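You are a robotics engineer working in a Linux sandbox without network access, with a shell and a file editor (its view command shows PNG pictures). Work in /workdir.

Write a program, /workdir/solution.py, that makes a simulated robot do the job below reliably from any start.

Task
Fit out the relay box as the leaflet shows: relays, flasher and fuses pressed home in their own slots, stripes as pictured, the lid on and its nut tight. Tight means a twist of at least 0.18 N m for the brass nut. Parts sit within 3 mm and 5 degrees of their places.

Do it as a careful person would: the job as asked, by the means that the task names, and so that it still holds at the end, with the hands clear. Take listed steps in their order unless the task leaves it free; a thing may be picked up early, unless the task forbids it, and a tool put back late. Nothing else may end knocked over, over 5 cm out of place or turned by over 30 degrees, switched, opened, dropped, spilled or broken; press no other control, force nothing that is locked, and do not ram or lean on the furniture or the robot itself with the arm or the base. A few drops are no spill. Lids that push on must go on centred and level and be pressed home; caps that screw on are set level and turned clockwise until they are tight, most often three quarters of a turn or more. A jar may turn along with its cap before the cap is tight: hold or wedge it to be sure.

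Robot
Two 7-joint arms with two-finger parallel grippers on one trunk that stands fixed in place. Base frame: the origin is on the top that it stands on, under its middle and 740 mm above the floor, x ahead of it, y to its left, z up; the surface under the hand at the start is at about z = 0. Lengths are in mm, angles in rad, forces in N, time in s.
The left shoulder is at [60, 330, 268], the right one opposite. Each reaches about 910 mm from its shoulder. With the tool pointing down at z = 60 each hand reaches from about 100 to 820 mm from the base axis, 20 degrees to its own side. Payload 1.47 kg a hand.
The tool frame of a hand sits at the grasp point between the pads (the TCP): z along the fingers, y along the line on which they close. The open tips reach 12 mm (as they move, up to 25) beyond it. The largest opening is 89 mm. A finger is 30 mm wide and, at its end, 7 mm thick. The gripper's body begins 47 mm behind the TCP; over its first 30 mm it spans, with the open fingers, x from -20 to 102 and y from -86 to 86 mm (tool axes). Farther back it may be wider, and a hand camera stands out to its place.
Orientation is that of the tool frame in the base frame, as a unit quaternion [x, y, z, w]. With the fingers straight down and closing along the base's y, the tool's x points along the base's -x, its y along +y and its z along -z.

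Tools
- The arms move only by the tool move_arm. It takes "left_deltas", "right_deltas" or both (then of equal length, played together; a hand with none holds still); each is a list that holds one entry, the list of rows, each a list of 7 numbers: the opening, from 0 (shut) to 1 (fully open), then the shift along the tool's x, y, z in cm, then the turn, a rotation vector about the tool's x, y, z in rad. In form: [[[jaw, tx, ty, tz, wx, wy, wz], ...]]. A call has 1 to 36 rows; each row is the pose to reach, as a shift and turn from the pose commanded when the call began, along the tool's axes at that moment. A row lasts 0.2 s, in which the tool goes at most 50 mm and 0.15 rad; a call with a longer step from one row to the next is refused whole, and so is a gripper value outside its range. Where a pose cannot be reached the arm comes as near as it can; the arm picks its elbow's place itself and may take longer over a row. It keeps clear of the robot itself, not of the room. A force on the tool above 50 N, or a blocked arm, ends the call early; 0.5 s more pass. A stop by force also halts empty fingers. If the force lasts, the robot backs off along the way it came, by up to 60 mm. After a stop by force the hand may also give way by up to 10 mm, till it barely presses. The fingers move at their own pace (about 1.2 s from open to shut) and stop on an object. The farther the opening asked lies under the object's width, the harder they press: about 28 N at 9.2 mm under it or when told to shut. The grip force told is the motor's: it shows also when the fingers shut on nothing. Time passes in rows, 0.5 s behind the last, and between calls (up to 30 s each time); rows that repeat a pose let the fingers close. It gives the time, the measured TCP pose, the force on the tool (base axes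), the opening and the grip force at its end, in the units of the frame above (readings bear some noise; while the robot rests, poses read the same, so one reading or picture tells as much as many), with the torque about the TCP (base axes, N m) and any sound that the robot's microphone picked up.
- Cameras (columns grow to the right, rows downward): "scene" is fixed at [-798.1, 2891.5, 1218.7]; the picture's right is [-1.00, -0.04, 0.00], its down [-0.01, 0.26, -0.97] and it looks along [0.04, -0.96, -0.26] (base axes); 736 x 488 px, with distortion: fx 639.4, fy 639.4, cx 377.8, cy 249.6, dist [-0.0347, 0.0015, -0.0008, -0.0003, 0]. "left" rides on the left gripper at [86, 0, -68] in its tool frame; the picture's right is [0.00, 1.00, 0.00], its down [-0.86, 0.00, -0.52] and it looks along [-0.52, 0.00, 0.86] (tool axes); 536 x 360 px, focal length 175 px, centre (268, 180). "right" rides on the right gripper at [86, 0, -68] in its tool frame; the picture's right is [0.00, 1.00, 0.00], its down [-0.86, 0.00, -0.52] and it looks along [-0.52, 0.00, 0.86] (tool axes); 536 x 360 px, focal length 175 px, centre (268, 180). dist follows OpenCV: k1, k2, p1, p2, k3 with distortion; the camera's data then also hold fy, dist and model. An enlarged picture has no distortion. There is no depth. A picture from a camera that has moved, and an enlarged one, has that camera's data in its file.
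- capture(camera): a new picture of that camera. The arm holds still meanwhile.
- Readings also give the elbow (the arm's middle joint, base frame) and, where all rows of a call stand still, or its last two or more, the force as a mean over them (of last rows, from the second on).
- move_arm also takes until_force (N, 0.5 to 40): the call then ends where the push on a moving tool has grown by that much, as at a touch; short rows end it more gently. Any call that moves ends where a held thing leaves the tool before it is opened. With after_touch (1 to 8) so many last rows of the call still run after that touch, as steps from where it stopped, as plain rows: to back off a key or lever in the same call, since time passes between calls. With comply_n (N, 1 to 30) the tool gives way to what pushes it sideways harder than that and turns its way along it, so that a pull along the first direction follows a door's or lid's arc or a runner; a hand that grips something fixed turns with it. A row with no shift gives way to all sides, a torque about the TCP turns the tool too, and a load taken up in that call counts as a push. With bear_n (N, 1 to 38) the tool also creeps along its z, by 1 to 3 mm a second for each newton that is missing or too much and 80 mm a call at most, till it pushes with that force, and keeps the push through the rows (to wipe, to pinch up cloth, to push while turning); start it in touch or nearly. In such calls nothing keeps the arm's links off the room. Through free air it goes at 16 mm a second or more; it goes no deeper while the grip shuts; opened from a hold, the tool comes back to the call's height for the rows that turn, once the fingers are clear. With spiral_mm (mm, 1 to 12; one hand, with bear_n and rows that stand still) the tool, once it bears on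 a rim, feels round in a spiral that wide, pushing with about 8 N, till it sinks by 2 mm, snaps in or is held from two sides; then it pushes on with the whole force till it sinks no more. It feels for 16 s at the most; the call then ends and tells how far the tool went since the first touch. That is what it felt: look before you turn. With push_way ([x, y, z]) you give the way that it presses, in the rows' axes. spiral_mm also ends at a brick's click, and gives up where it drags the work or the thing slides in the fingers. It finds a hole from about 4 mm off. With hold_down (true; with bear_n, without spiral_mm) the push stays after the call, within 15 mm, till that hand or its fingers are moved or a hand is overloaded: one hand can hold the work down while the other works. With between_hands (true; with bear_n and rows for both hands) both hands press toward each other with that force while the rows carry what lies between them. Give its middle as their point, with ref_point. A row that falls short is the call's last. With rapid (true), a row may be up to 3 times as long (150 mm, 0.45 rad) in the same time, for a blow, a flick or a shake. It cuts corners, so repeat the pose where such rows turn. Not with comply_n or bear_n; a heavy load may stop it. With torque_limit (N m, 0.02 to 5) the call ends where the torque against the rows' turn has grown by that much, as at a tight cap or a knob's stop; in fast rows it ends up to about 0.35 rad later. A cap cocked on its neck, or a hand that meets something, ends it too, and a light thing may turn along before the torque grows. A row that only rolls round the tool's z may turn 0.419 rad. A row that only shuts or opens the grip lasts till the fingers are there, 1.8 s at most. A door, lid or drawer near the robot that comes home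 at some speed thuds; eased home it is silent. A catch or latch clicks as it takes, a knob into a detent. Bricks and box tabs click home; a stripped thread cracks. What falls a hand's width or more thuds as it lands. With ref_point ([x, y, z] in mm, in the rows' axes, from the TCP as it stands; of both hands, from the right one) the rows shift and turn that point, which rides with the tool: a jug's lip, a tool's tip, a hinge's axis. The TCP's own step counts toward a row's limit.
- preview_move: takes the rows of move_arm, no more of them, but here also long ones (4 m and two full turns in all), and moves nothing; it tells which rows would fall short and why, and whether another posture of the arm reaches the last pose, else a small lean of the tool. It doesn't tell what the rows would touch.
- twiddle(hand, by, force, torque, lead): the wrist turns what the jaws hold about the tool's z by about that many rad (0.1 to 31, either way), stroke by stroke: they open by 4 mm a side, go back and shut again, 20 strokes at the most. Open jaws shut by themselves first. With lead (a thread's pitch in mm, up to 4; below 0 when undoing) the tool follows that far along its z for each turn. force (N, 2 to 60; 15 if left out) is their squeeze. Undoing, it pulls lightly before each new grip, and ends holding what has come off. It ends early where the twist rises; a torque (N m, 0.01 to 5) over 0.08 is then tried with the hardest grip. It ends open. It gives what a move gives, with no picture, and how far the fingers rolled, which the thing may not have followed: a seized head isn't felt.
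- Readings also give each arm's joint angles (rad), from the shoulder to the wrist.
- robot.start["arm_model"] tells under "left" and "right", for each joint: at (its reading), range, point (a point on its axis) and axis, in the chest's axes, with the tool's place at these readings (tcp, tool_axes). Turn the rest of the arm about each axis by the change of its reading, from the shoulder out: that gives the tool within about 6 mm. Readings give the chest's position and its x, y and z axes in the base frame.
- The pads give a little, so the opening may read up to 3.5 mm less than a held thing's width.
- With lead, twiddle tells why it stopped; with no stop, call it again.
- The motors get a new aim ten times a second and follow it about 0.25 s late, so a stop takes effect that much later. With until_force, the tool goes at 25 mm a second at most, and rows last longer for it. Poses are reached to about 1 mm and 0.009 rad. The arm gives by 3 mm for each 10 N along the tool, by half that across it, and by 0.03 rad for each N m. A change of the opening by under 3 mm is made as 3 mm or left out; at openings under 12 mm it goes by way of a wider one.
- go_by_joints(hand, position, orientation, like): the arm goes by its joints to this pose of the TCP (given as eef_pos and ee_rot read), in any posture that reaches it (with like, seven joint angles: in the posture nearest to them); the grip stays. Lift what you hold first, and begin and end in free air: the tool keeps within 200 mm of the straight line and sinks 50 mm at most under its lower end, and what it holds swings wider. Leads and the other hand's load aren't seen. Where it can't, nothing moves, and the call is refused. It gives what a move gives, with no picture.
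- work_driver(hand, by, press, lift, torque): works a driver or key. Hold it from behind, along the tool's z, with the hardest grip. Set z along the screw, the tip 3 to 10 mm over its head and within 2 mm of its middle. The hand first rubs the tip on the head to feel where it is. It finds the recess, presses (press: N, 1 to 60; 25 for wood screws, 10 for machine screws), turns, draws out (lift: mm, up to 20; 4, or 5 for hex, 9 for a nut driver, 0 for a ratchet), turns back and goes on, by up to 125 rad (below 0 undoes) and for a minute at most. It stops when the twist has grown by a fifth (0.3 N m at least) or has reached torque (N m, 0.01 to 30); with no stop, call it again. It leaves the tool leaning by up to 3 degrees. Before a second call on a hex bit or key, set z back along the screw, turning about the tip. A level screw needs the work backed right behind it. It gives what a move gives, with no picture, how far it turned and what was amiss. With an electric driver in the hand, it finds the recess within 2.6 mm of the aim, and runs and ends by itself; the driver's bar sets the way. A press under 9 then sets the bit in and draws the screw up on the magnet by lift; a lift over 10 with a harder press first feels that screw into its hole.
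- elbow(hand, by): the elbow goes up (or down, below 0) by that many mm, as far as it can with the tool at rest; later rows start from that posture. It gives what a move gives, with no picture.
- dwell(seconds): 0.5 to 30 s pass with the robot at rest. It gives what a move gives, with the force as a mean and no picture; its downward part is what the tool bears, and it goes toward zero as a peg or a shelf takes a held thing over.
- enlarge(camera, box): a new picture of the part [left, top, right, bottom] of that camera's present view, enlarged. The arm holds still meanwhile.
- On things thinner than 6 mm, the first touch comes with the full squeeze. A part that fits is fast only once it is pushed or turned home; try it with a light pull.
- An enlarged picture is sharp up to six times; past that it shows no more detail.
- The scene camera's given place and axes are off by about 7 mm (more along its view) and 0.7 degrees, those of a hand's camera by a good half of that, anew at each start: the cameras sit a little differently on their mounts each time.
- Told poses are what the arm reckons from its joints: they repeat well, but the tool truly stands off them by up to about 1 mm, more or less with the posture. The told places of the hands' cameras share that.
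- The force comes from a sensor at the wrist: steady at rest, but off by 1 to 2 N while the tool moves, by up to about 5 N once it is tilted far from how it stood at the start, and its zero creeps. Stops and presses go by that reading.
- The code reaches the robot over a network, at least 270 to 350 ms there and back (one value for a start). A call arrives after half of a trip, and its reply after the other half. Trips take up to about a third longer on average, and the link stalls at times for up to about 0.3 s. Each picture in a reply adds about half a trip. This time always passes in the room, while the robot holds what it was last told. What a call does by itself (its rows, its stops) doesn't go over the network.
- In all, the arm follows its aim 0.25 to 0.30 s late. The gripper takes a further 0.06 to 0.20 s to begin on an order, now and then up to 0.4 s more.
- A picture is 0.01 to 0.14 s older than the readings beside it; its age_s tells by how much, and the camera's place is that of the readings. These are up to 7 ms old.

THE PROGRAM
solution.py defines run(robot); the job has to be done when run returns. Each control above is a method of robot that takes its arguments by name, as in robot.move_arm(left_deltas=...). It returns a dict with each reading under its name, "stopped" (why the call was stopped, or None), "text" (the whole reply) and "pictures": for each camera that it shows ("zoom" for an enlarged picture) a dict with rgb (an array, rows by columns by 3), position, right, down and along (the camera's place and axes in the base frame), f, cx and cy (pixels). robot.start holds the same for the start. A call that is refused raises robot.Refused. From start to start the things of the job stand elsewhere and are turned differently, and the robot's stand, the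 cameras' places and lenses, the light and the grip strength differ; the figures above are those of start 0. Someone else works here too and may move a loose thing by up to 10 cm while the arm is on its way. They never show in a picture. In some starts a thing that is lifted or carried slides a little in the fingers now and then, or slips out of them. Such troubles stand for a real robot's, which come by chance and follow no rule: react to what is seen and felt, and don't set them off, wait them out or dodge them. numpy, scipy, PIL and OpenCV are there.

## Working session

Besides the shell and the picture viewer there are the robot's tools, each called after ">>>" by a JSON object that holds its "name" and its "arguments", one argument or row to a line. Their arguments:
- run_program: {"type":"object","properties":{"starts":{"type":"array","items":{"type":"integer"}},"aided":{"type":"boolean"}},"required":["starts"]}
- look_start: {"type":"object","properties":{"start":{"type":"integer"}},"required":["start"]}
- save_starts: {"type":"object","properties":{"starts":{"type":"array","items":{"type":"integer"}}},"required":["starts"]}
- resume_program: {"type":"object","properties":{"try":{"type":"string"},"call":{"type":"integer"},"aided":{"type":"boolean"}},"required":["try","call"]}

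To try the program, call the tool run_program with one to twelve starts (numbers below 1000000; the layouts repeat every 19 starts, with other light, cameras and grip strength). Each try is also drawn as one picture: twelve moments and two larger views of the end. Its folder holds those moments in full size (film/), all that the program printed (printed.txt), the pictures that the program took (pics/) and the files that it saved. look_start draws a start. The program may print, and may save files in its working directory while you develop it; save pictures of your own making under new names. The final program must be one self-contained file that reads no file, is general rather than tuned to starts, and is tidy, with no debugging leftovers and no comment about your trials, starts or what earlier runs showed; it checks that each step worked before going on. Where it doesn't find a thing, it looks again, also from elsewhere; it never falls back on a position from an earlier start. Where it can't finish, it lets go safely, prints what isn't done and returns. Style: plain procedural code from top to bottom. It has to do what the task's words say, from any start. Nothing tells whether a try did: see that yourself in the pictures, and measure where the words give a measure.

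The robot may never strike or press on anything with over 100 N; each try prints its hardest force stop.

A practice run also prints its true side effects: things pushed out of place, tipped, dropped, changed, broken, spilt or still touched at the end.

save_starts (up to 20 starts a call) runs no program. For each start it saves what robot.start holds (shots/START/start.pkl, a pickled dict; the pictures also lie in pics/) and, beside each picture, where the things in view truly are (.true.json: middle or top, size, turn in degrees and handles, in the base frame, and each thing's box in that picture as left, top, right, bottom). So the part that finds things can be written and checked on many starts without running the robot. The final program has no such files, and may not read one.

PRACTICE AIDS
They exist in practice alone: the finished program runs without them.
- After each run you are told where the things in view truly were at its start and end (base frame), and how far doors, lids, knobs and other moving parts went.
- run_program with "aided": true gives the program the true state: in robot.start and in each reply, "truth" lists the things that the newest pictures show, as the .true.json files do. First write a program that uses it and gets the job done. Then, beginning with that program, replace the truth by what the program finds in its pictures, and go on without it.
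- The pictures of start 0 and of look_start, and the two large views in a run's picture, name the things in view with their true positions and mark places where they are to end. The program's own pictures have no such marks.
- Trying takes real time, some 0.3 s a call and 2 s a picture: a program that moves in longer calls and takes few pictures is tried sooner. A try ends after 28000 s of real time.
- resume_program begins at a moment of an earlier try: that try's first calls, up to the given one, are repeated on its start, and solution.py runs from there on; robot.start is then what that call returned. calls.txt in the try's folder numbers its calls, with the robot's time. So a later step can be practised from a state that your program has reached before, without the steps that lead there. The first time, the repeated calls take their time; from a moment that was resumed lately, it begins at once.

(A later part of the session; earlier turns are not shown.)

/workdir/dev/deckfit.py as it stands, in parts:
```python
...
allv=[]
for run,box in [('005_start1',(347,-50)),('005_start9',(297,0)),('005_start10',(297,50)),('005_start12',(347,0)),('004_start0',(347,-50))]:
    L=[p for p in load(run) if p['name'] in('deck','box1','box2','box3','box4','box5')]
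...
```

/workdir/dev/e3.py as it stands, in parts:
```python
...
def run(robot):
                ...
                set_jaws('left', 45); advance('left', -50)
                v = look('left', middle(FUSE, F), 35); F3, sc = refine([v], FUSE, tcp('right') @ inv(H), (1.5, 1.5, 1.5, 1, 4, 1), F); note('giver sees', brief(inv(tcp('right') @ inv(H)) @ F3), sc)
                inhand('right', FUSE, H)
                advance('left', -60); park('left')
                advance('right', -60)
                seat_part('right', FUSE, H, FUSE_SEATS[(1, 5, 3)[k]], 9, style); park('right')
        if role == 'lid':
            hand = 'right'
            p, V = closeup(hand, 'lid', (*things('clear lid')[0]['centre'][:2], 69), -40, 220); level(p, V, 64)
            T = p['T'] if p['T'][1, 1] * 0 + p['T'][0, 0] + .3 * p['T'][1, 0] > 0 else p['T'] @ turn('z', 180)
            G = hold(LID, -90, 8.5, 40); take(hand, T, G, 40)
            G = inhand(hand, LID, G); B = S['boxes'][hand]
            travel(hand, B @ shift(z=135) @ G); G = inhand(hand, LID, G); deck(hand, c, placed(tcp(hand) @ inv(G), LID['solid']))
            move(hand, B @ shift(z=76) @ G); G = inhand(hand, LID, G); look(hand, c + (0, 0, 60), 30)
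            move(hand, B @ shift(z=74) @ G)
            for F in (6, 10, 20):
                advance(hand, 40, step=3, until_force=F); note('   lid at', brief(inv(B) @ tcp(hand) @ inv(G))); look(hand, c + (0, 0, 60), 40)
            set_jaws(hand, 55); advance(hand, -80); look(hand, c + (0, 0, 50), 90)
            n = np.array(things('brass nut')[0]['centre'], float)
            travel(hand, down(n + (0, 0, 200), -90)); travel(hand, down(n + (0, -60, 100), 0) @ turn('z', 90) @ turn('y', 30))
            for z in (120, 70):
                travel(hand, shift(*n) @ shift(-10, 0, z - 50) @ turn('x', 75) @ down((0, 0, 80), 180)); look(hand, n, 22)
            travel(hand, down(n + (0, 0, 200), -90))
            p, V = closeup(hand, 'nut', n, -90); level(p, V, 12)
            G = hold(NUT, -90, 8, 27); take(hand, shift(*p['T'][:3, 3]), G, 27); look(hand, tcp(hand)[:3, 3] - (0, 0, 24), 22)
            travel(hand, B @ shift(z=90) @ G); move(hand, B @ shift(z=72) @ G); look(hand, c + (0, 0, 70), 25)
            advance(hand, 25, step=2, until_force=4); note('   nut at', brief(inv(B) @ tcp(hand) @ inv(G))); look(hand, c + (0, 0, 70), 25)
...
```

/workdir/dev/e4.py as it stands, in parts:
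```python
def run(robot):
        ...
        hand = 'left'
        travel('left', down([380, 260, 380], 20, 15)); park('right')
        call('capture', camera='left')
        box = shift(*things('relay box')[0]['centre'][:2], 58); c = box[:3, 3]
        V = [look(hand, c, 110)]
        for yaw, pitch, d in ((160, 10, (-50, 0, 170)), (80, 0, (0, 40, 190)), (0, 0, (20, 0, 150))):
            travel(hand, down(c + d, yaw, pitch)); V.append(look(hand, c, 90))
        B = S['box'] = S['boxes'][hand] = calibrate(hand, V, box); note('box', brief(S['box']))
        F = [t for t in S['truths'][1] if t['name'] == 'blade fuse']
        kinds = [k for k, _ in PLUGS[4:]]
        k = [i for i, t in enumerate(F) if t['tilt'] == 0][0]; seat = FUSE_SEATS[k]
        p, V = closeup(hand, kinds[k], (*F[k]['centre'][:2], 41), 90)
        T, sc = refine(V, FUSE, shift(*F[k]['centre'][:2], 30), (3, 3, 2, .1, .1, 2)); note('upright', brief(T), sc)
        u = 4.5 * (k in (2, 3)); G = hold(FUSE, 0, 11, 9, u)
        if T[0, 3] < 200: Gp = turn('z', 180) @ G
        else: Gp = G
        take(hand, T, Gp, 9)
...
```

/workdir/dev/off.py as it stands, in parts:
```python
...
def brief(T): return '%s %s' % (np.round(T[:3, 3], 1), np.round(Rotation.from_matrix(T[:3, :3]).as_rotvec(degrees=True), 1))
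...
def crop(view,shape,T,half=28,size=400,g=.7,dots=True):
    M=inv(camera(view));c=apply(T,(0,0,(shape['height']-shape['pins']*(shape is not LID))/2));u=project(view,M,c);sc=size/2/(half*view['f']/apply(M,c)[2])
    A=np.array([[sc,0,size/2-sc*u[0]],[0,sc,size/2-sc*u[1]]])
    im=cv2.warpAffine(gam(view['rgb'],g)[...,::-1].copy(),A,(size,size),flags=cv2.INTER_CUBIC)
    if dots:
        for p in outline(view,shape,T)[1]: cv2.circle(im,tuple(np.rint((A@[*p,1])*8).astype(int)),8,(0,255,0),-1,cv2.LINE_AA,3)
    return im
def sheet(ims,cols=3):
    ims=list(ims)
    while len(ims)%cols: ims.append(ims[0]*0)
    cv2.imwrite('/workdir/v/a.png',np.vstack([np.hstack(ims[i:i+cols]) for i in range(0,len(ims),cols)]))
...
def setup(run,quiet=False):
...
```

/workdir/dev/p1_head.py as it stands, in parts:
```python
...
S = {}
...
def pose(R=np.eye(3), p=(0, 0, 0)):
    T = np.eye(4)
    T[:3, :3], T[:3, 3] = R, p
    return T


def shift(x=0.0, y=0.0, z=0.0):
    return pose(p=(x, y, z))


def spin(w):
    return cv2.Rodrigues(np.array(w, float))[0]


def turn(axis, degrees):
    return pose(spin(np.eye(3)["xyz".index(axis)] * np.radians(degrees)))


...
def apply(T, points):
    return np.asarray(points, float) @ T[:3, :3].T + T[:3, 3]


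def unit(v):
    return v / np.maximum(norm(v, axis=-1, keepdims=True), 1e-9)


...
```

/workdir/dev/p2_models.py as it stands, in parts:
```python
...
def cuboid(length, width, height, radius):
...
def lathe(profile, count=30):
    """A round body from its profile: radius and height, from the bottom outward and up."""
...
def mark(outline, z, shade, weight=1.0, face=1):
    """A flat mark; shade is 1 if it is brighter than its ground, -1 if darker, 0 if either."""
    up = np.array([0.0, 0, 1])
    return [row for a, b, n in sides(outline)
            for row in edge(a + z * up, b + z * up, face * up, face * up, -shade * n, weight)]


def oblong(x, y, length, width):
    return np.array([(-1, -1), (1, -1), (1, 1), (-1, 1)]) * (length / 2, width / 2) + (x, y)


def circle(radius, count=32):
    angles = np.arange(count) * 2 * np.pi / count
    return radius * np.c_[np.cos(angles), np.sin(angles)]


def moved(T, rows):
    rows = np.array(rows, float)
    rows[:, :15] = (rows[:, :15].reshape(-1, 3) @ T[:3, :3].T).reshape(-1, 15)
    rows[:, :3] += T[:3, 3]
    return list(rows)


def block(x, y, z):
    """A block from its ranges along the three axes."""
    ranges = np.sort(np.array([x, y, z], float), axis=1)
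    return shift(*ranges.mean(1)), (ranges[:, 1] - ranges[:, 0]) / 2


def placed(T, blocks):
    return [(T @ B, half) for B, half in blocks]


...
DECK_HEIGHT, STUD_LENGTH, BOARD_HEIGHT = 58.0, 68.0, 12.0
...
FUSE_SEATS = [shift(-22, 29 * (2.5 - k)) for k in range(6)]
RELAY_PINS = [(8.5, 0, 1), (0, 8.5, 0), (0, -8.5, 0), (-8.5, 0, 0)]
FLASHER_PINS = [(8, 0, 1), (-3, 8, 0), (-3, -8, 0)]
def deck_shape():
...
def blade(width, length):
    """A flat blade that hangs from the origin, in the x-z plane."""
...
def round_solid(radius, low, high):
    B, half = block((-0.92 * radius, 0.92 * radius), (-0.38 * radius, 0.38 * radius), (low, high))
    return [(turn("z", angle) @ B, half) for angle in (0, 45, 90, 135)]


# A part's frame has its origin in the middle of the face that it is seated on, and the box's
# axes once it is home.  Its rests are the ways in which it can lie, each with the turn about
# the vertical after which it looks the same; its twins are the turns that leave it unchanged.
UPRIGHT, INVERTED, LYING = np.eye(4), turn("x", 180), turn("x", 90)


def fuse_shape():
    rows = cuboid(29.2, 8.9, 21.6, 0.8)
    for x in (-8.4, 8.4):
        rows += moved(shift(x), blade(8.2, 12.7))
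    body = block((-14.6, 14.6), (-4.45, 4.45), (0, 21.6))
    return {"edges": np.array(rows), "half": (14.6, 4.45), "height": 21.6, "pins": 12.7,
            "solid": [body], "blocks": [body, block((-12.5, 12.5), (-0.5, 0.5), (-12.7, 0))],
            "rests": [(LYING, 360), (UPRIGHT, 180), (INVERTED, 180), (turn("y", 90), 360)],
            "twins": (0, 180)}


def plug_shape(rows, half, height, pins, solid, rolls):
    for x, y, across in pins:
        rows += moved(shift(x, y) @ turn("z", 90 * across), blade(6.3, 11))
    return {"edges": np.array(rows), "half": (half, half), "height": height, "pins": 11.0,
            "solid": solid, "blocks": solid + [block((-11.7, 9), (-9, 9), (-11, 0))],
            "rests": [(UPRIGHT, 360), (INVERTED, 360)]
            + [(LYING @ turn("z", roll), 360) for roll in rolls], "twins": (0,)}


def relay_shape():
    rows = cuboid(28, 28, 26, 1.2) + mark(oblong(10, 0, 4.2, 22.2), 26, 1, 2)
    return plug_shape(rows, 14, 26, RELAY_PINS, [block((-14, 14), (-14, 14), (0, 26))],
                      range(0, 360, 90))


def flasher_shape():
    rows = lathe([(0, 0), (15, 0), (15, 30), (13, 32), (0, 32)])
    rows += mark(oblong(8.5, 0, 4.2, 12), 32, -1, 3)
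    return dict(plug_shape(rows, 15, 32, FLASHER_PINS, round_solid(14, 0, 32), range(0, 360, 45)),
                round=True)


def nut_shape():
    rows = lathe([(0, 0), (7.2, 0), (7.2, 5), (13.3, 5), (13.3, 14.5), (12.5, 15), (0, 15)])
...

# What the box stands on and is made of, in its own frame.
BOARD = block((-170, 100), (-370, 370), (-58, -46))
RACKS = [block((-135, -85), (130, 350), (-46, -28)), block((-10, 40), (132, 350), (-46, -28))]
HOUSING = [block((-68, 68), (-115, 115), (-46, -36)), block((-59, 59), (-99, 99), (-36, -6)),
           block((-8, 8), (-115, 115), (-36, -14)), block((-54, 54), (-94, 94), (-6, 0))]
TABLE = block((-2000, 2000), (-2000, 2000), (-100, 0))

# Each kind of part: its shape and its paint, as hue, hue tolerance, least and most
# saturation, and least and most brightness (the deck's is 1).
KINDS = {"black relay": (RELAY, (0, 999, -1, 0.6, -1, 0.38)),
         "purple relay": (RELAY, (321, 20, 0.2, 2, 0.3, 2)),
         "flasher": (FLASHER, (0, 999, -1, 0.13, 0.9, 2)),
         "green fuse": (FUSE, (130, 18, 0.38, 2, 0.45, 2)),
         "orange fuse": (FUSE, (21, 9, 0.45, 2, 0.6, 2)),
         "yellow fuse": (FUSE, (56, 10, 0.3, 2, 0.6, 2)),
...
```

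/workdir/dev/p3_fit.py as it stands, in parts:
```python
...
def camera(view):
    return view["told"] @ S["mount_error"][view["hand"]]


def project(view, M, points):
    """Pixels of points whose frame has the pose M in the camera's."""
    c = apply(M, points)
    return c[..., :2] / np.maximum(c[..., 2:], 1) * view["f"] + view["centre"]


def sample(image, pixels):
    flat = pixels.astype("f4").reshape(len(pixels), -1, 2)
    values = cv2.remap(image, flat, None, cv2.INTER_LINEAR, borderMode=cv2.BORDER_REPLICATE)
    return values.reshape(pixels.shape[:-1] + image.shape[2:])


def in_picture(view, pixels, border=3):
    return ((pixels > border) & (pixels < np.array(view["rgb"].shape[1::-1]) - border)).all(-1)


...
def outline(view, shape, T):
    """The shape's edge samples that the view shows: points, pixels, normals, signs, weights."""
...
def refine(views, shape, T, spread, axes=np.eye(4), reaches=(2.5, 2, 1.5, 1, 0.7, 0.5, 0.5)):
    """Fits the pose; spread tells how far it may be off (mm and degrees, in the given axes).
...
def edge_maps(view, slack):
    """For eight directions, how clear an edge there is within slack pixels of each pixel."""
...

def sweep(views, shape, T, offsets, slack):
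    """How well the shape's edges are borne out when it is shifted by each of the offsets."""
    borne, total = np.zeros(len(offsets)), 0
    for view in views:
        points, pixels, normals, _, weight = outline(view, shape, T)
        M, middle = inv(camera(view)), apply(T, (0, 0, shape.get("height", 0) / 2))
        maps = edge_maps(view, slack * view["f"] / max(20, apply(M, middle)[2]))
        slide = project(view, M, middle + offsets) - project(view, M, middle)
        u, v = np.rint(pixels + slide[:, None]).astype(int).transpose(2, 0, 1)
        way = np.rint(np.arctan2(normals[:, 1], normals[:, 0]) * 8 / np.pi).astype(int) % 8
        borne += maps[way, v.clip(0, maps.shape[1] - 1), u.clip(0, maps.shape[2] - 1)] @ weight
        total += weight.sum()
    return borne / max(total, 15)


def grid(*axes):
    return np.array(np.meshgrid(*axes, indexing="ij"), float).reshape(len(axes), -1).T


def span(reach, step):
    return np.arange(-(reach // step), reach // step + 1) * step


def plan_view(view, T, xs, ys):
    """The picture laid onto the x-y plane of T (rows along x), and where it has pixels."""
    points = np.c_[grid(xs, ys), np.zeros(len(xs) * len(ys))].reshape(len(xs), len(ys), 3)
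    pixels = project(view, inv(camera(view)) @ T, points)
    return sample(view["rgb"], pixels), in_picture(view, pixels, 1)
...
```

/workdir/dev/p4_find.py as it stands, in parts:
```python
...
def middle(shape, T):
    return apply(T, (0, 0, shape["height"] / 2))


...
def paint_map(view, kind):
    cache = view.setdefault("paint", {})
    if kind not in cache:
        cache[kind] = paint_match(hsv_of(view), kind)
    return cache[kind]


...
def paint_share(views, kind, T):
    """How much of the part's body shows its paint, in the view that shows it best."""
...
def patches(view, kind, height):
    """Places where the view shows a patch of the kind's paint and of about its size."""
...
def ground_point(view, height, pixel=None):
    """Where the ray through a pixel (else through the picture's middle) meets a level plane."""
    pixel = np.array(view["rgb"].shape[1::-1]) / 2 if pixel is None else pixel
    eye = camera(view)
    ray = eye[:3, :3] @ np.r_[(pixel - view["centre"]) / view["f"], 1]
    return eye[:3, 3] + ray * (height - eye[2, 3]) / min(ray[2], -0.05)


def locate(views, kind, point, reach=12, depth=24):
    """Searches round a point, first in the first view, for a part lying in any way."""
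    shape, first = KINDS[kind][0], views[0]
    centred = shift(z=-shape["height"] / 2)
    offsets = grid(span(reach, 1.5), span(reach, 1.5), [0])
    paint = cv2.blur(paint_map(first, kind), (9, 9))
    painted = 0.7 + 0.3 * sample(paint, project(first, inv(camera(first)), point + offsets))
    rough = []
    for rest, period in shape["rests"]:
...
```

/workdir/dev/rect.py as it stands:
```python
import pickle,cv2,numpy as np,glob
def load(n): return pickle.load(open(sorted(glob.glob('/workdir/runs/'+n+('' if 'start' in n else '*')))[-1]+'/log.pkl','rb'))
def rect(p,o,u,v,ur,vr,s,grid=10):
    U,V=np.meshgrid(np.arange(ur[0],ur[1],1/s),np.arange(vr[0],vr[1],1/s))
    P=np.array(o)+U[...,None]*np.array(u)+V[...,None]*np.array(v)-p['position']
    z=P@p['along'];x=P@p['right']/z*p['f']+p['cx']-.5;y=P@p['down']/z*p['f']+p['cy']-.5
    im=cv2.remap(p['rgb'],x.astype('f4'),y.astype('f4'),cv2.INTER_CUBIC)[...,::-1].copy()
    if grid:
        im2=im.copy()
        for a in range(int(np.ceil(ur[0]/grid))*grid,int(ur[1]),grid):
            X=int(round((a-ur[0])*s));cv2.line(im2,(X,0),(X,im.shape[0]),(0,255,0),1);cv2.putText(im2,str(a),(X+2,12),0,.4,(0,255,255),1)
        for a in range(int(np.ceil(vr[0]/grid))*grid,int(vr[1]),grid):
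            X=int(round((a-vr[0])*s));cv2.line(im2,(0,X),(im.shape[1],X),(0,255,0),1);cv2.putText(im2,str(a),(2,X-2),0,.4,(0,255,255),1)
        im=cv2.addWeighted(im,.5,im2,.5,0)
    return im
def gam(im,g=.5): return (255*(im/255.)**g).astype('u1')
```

View /workdir/v/a.png

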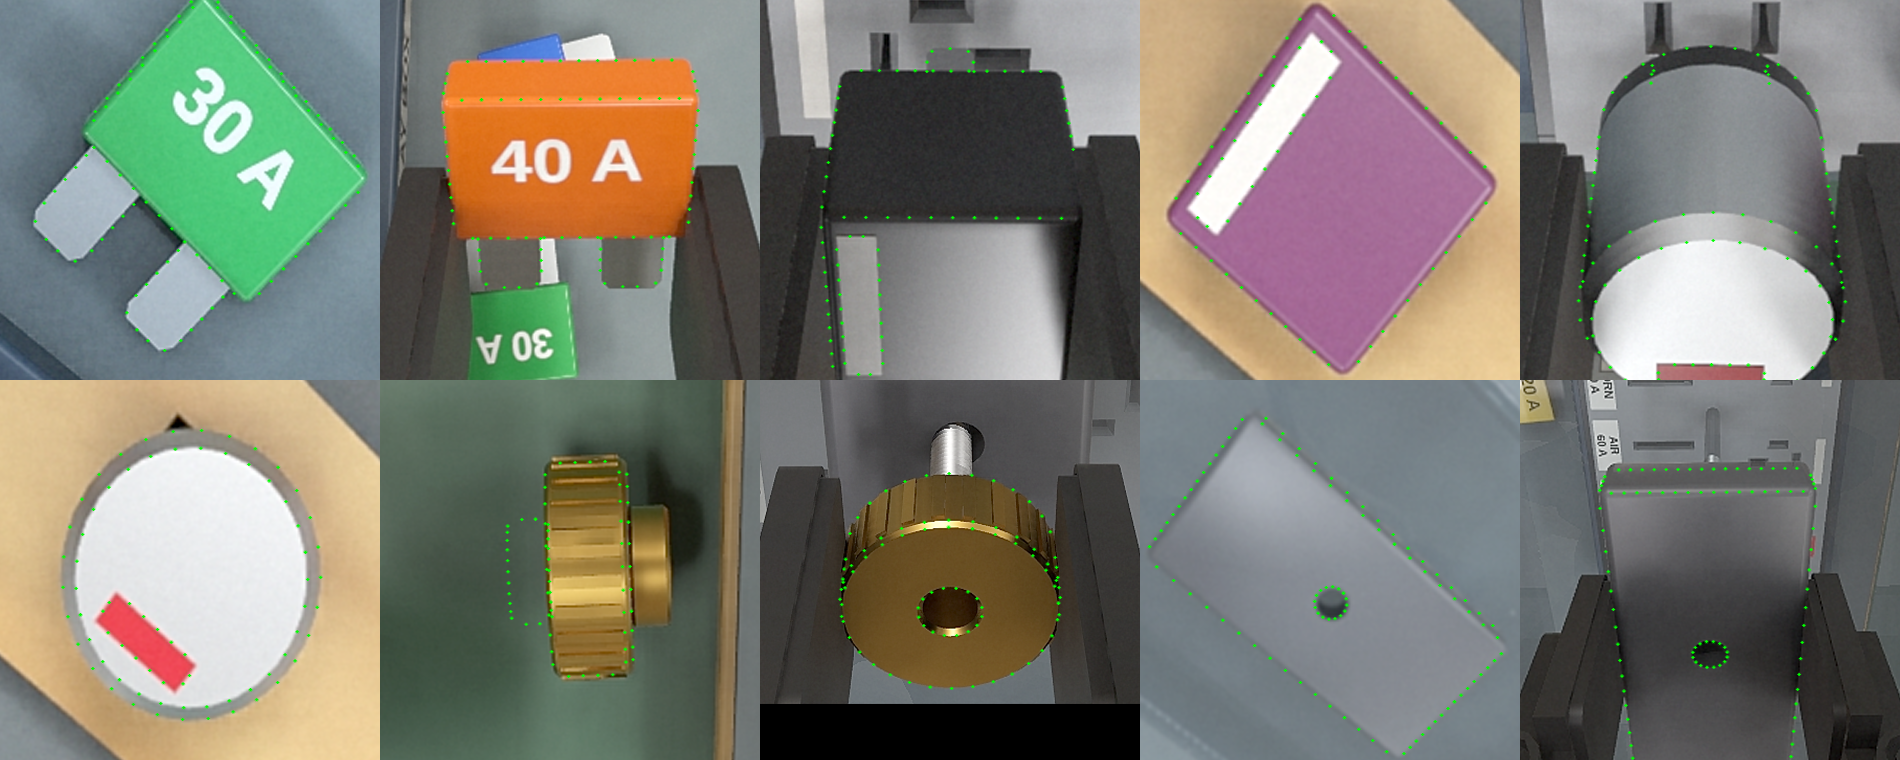

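```bash
cd /workdir && python - <<'EOF'
p='dev/p2_models.py';s=open(p).read()
old=s[s.index("# A part's frame"):s.index("# What the box stands on")]
new='''# A part's frame has its origin in the middle of the face that it is seated on, and the box's
# axes once it is home.  Its rests are the ways in which it can lie, each with the turn about
# the vertical after which it looks the same; its twins are the turns that leave it unchanged.
# To be fitted it is held from above, "bite" mm deep, with the tool at one of its "holds".
UPRIGHT, INVERTED, LYING = np.eye(4), turn("x", 180), turn("x", 90)


def fuse_shape():
    rows = cuboid(29.2, 8.7, 21.6, 0.8)
    for x in (-8.1, 8.1):
        rows += moved(shift(x), blade(8.2, 12.7))
    body = block((-14.6, 14.6), (-4.45, 4.45), (0, 21.6))
    return {"edges": np.array(rows), "half": (14.6, 4.45), "height": 21.6, "pins": 12.7,
            "solid": [body], "blocks": [body, block((-12.2, 12.2), (-0.5, 0.5), (-12.7, 0))],
            "rests": [(LYING, 360), (UPRIGHT, 180), (INVERTED, 180), (turn("y", 90), 360)],
            "twins": (0, 180), "holds": (0, 180), "bite": 11, "round": False}


def plug_shape(rows, half, height, pins, solid, step):
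    for x, y, across in pins:
        rows += moved(shift(x, y) @ turn("z", 90 * across), blade(6.3, 11.3))
    return {"edges": np.array(rows), "half": (half, half), "height": height, "pins": 11.0,
            "solid": solid, "blocks": solid + [block((-11.7, 9), (-9, 9), (-11, 0))],
            "rests": [(UPRIGHT, 360), (INVERTED, 360)]
            + [(LYING @ turn("z", roll), 360) for roll in range(0, 360, step)],
            "twins": (0,), "holds": range(0, 360, step), "bite": 12, "round": step < 90}


def relay_shape():
    rows = cuboid(27.8, 27.8, 26.1, 1.3) + mark(oblong(10, 0, 4.3, 22.2), 26.1, 1, 2)
    return plug_shape(rows, 14, 26, RELAY_PINS, [block((-14, 14), (-14, 14), (0, 26))], 90)


def flasher_shape():
    rows = lathe([(0, 0), (14.85, 0), (14.7, 29.8), (13, 32), (0, 32)])
    rows += mark(oblong(8, 0, 4, 12), 32, -1, 3)
    return plug_shape(rows, 14.8, 32, FLASHER_PINS, round_solid(14.8, 0, 32), 45)


def nut_shape():
    rows = lathe([(0, 0), (7.2, 0), (7.2, 5), (13.3, 5), (13.3, 14.2), (12.9, 15), (0, 15)])
    rows += mark(circle(3.9, 16), 15, 0) + mark(circle(3.9, 16), 0, 0, face=-1)
    solid = round_solid(13.3, 5, 15) + round_solid(7.2, 0, 5)
    return {"edges": np.array(rows), "half": (13.3, 13.3), "height": 15.0, "pins": 0.0,
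            "solid": solid, "blocks": solid,
            "rests": [(UPRIGHT, 1), (INVERTED, 1)]
            + [(turn("x", tilt), 360) for tilt in (30, 60, 90, 120, 150)],
            "twins": range(0, 360, 30), "holds": range(0, 360, 30), "bite": 10, "round": True}


def lid_shape():
    """The lid is told by its handle; the clear cover hangs 52 mm below that."""
    rows = cuboid(39.8, 79.4, 10, 1.5) + mark(circle(3.9, 16), 10, 0, 2)
    handle = block((-20, 20), (-40, 40), (0, 10))
    return {"edges": np.array(rows), "half": (20, 40), "height": 10.0, "pins": 52.0,
            "solid": [handle], "blocks": [handle, block((-59, 59), (-99, 99), (-52, 0))],
            "rests": [(UPRIGHT, 180)],
            "twins": (0, 180), "holds": (90, 270), "bite": 8, "round": False}


def leaflet_shape():
    """The leaflet's leaning face, from the middle of its foot."""
    face = turn("y", -70)
    return {"edges": np.array(moved(face, mark(oblong(141, 0, 282, 420), 0, 0))), "solid": [],
            "blocks": placed(face, [block((0, 282), (-210, 210), (-60, 0))])}


DECK, FUSE, RELAY, FLASHER = deck_shape(), fuse_shape(), relay_shape(), flasher_shape()
NUT, LID, LEAFLET = nut_shape(), lid_shape(), leaflet_shape()

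'''
s=s.replace(old,new)
s=s.replace('''TABLE = block((-2000, 2000), (-2000, 2000), (-100, 0))
''','''TABLE = block((-2000, 2000), (-2000, 2000), (-100, 0))
PEDESTALS = [*placed(shift(60, 330), round_solid(65, 0, 270)),
             *placed(shift(60, -330), round_solid(65, 0, 270)),
             block((-40, 40), (-40, 40), (0, 900))]
''')
s=s.replace('''RELAY_PINS = ''','''LID_SEAT, NUT_SEAT = shift(z=43), shift(z=53)
RELAY_PINS = ''',1)
open(p,'w').write(s)

p='dev/p3_fit.py';s=open(p).read()
old=s[s.index('def sweep('):s.index('def grid(')]
new='''def sweep(views, shape, T, offsets, slack):
    """How well the shape's edges are borne out when it is shifted by each of the offsets."""
    borne, total = np.zeros(len(offsets)), 0
    for view in views:
        points, _, normals, _, weight = outline(view, shape, T)
        M = inv(camera(view))
        maps = edge_maps(view, slack * view["f"] / max(20, (M @ T)[2, 3]))
        pixels = project(view, M, apply(T, points) + offsets[:, None])
        u, v = np.rint(pixels).astype(int).transpose(2, 0, 1)
        way = np.rint(np.arctan2(normals[:, 1], normals[:, 0]) * 8 / np.pi).astype(int) % 8
        found = maps[way, v.clip(0, maps.shape[1] - 1), u.clip(0, maps.shape[2] - 1)]
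        borne += (found * in_picture(view, pixels, 0)) @ weight
        total += weight.sum()
    return borne / max(total, 15)


def slid(views, shape, T, offsets, slack=1.2):
    """The best of the shifted poses, after its score."""
    scores = sweep(views, shape, T, offsets, slack)
    return scores.max(), shift(*offsets[scores.argmax()]) @ T


def best(guesses, count):
    return [T for _, T in sorted(guesses, key=lambda guess: -guess[0])[:count]]


'''
s=s.replace(old,new)
open(p,'w').write(s)

p='dev/p4_find.py';s=open(p).read()
s=s[:s.index('def locate(')]+'''def corners(blocks):
    return np.concatenate([apply(B, grid(*[(-1, 1)] * 3) * half) for B, half in blocks])


def fixtures():
    return [TABLE, *placed(S["box"], [BOARD, *RACKS, *HOUSING, *DECK["solid"]])]


def floor_under(point):
    """The height of the highest fixed top under a point."""
    return max(B[2, 3] + half[2] for B, half in fixtures()
               if B is TABLE[0] or (np.abs(apply(inv(B), point)) < half)[:2].all())


def about(point, rotation):
    return shift(*point) @ rotation @ shift(*-point)


def level_pose(shape, T):
    """The pose in which the part would rest squarely on what is under it, if T is near one."""
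    centre = middle(shape, T)
    up = np.eye(3)[np.abs(T[2, :3]).argmax()]
    if shape["round"] and not up[2]:
        up = unit(T[2, :3] * (1, 1, 0))
    up = T[:3, :3] @ up * np.sign(T[2, :3] @ up)
    T = about(centre, pose(spin(np.cross(up, (0, 0, 1))))) @ T
    lifts = [floor_under(centre + (dx, dy, 0)) - corners(placed(T, shape[body]))[:, 2].min()
             for body in ("solid", "blocks") for dx, dy in grid((-4, 0, 4), (-4, 0, 4))]
    lift = min(lifts, key=abs)
    return shift(z=lift) @ T if abs(lift) < 6 and up[2] > 0.975 else None


def fit_part(views, kind, T):
    """Fits a part's pose, squarely at rest where the pictures allow that."""
    shape = KINDS[kind][0]
    T, score = refine(views, shape, T, (4, 4, 4, 10, 10, 10))
    level = level_pose(shape, T)
    if level is not None:
        level, level_score = refine(views, shape, level, (4, 4, 0.1, 0.02, 0.02, 10))
        if level_score > 0.87 * score:
            T, score = level, max(score, level_score) + 0.03
    sunk = floor_under(middle(shape, T)) - middle(shape, T)[2]
    paint = paint_share(views, kind, T)
    merit = score * min(1, 0.4 + paint) * (1 if sunk < 0 else 0.8)
    return {"kind": kind, "T": T, "merit": merit, "paint": paint}


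def rough_poses(view, kind, point, reach):
    """The likeliest ways for a part to lie near a point, as one view has them."""
    shape, guesses = KINDS[kind][0], []
    offsets = grid(span(reach, 1.5), span(reach, 1.5), [0])
    paint = cv2.blur(paint_map(view, kind), (9, 9))
    painted = 0.7 + 0.3 * sample(paint, project(view, inv(camera(view)), point + offsets))
    view = dict(view, hide=[], maps=view.setdefault("maps", {}))
    for rest, period in shape["rests"]:
        turned = []
        for yaw in range(0, period, 5 if shape is LID else 10):
            T = shift(*point) @ turn("z", yaw) @ rest @ shift(z=-shape["height"] / 2)
            scores = sweep([view], shape, T, offsets, 1.2) * painted
            turned.append((scores.max(), shift(*offsets[scores.argmax()]) @ T))
        guesses += sorted(turned, key=lambda guess: -guess[0])[:3]
    return sorted(guesses, key=lambda guess: -guess[0])


def locate(views, kind, point):
    """Finds a part, lying or leaning in any way, that the first view shows near a point."""
    shape, fits = KINDS[kind][0], []
    rough = best(rough_poses(views[0], kind, point, 18 if shape is LID else 12), 8)
    ray = unit(point - camera(views[0])[:3, 3])
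    offsets = (span(30, 1.5)[:, None, None] * ray
               + grid(span(1.5, 1.5), span(1.5, 1.5), [0])).reshape(-1, 3)
    for angle in (0, 20, 40):
        leans = [turn("z", way) @ turn("x", angle) @ turn("z", -way)
                 for way in range(0, 360 if angle else 1, 45)]
        guesses = [slid(views, shape, about(middle(shape, T), lean) @ T, offsets)
                   for T in rough for lean in leans]
        fits += [fit_part(views, kind, T) for T in best(guesses, 5)]
        found = max(fits, key=lambda part: part["merit"])
        if found["merit"] > 0.8:
            break
    return found


def find_leaflet(views):
    offsets = grid(span(60, 4), span(160, 4), [0]) @ S["box"][:3, :3].T
    guesses = [slid(views, LEAFLET, S["box"] @ shift(150, 0, -DECK_HEIGHT) @ turn("z", yaw),
                    offsets, 3) for yaw in span(9, 1.5)]
    return refine(views, LEAFLET, best(guesses, 1)[0], (5, 5, 1, 0.1, 1, 2), reaches=(4, 3, 2))
'''
open(p,'w').write(s)
EOF
cat > /tmp/t.py <<'EOF'
exec(open('/workdir/dev/off.py').read())
ims=[]
for run in ('005_start1','005_start9','005_start10','005_start12'):
    V,S['box']=setup(run,True)
    t0=time.time();T,sc=find_leaflet(V[:2]);lf=[t for v in V for t in v['truth'] if t['name']=='wiring leaflet'][0]
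    print(run,'leaflet',brief(T),round(sc,2),np.subtract(lf['centre'],(96.5,0,0)),lf['yaw']+90,round(time.time()-t0,1))
    for i,v in enumerate(V[:-1]):
        v['hide']+=fixtures()
    for i,v in enumerate(V[:-1]):
        if v['name'] in('fuse','nut','lid') and i%2==0:
            name={'fuse':'blade fuse','nut':'brass nut','lid':'clear lid'}[v['name']]
            g=ground_point(V[i+1],17 if v['name']!='lid' else 60);t=min([t for t in v['truth'] if t['name']==name],key=lambda t:norm(np.subtract(t['centre'][:2],g[:2])))
            c=np.array(t['centre'],float)
            kind=max([k for k in KINDS if 'fuse' in k],key=lambda k:paint_share([v],k,shift(*c)@LYING@shift(z=-11))) if v['name']=='fuse' else v['name']
            P=patches(v,kind,69 if kind=='lid' else 25)
            if not P: print('no patch',kind);continue
            q=min(P,key=lambda p:norm((p[1]-c)[:2]))[1]
            t0=time.time();p=locate(V[i:i+2],kind,q);sh=KINDS[kind][0]
            e=apply(p['T'],(0,0,(sh['height']-sh['pins'])/2))-c
            print('  ',kind,e,'tilt',t['tilt'],round(np.degrees(np.arccos(p['T'][2,2]))),'up',p['T'][2,:3],round(p['merit'],2),round(p['paint'],2),round(time.time()-t0,1))
            if t['tilt'] not in(0,90) or p['merit']<.8 or kind=='nut' and t['tilt']: ims+=[crop(w,sh,p['T'],26 if sh is not LID else 55,300) for w in V[i:i+2]]
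sheet(ims,6)
EOF
python /tmp/t.py
```

```text
005_start1 leaflet [472.7 -29.9  -1.1] [-0.2  1.1 -0.6] 0.68 [470.5 -31.  133. ] 0.0 0.5
   lid [ -1.76 -32.92 -26.75] tilt 0 7 up [ 0.01 -0.12  0.99] 0.38 0.62 0.9
   nut [ 0.73  0.02 -0.5 ] tilt 0 0 up [-0. -0.  1.] 0.87 0.89 1.1
   green fuse [-0.34  0.28 -0.56] tilt 90 90 up [ 0.  1. -0.] 0.92 0.86 0.5
   orange fuse [ 0.05 -0.34 -0.53] tilt 90 90 up [0. 1. 0.] 0.98 0.89 0.7
   red fuse [-0.17  0.05 -0.58] tilt 90 90 up [0. 1. 0.] 0.92 0.82 0.5
   blue fuse [-0.31  0.22 -0.55] tilt 90 90 up [-0.  1. -0.] 0.84 0.83 0.5
   yellow fuse [-0.32 -0.37 -0.55] tilt 90 90 up [ 0.  1. -0.] 0.89 0.97 0.5
   yellow fuse [-1.07 -0.58 -0.57] tilt 90 90 up [ 0.  1. -0.] 1.0 0.96 0.6
005_start9 leaflet [417.9   6.1   0.1] [ 0.2  0.3 -0.9] 0.63 [416.5   4.  133. ] -1.0 0.4
   lid [ 1.51 -2.08 -3.09] tilt 0 2 up [-0.02 -0.02  1.  ] 0.84 0.78 0.4
   nut [-0.1  -0.9  -0.67] tilt 90 90 up [-0.01  1.    0.  ] 0.89 0.78 1.0
   green fuse [ 0.66  0.15 -0.58] tilt 90 90 up [-0.  1. -0.] 0.97 0.81 0.5
   orange fuse [-0.14  0.99 -0.56] tilt 90 90 up [ 0.  1. -0.] 0.96 0.99 0.6
   blue fuse [ 0.18  0.32 -0.57] tilt 0 0 up [0. 0. 1.] 0.88 0.92 0.7
   yellow fuse [-0.07  0.15 -0.56] tilt 90 90 up [-0.  1.  0.] 0.86 1.0 0.5
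   red fuse [-0.1   1.45 -0.58] tilt 90 90 up [ 0.  1. -0.] 0.99 0.89 0.5
   yellow fuse [-0.43  0.56 -0.55] tilt 90 90 up [-0.  1. -0.] 0.96 0.96 0.5
005_start10 leaflet [419.5  17.4   1.2] [ 0.1 -1.2  0.2] 0.69 [419.5  19.  133. ] 0.0 0.4
   lid [-0.22 -1.07 -0.03] tilt 0 0 up [-0. -0.  1.] 0.81 0.94 0.4
   nut [-0.17 -1.12 -0.48] tilt 0 0 up [0. 0. 1.] 0.9 0.87 1.0
   orange fuse [-0.71  0.69 -0.55] tilt 90 90 up [ 0.  1. -0.] 0.96 0.95 0.5
   yellow fuse [-0.3   0.73 -0.55] tilt 90 90 up [-0.  1. -0.] 0.91 0.97 0.5
   red fuse [  7.37  -0.45 -10.99] tilt 126 41 up [ 0.07 -0.65  0.76] 0.55 0.96 1.5
   yellow fuse [ 0.07  0.71 -0.54] tilt 90 90 up [-0.  1.  0.] 0.85 1.0 0.7
   blue fuse [-0.51 -0.25 -0.57] tilt 90 90 up [0. 1. 0.] 0.82 0.91 0.5
   green fuse [-0.16  1.01 -0.98] tilt 102 102 up [-0.46  0.86 -0.21] 0.85 0.89 1.1
005_start12 leaflet [486.6 -28.8  -1.6] [-0.2  0.3 -0.2] 0.71 [484.5 -31.  133. ] 0.0 0.4
   lid [-0.54 -0.53 -0.03] tilt 0 0 up [-0.  0.  1.] 0.87 0.78 0.4
   nut [-0.58 -0.26 -0.49] tilt 0 0 up [0. 0. 1.] 0.93 0.87 1.0
   red fuse [-0.06 -0.03 -0.57] tilt 90 90 up [ 0.  1. -0.] 0.89 0.91 0.5
   orange fuse [ 0.37  0.11 -0.57] tilt 90 90 up [-0.  1. -0.] 0.94 0.93 0.5
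   green fuse [-0.62 -0.57  0.05] tilt 90 91 up [ 0.41  0.91 -0.01] 0.86 0.86 0.8
   yellow fuse [-0.5  -0.34 -0.57] tilt 90 90 up [-0.  1. -0.] 0.87 1.0 0.5
   blue fuse [-0.55  0.33 -0.54] tilt 90 90 up [-0.  1.  0.] 0.94 0.88 0.6
   yellow fuse [-0.56 -0.27 -0.56] tilt 90 90 up [ 0.  1. -0.] 0.97 1.0 0.5
```

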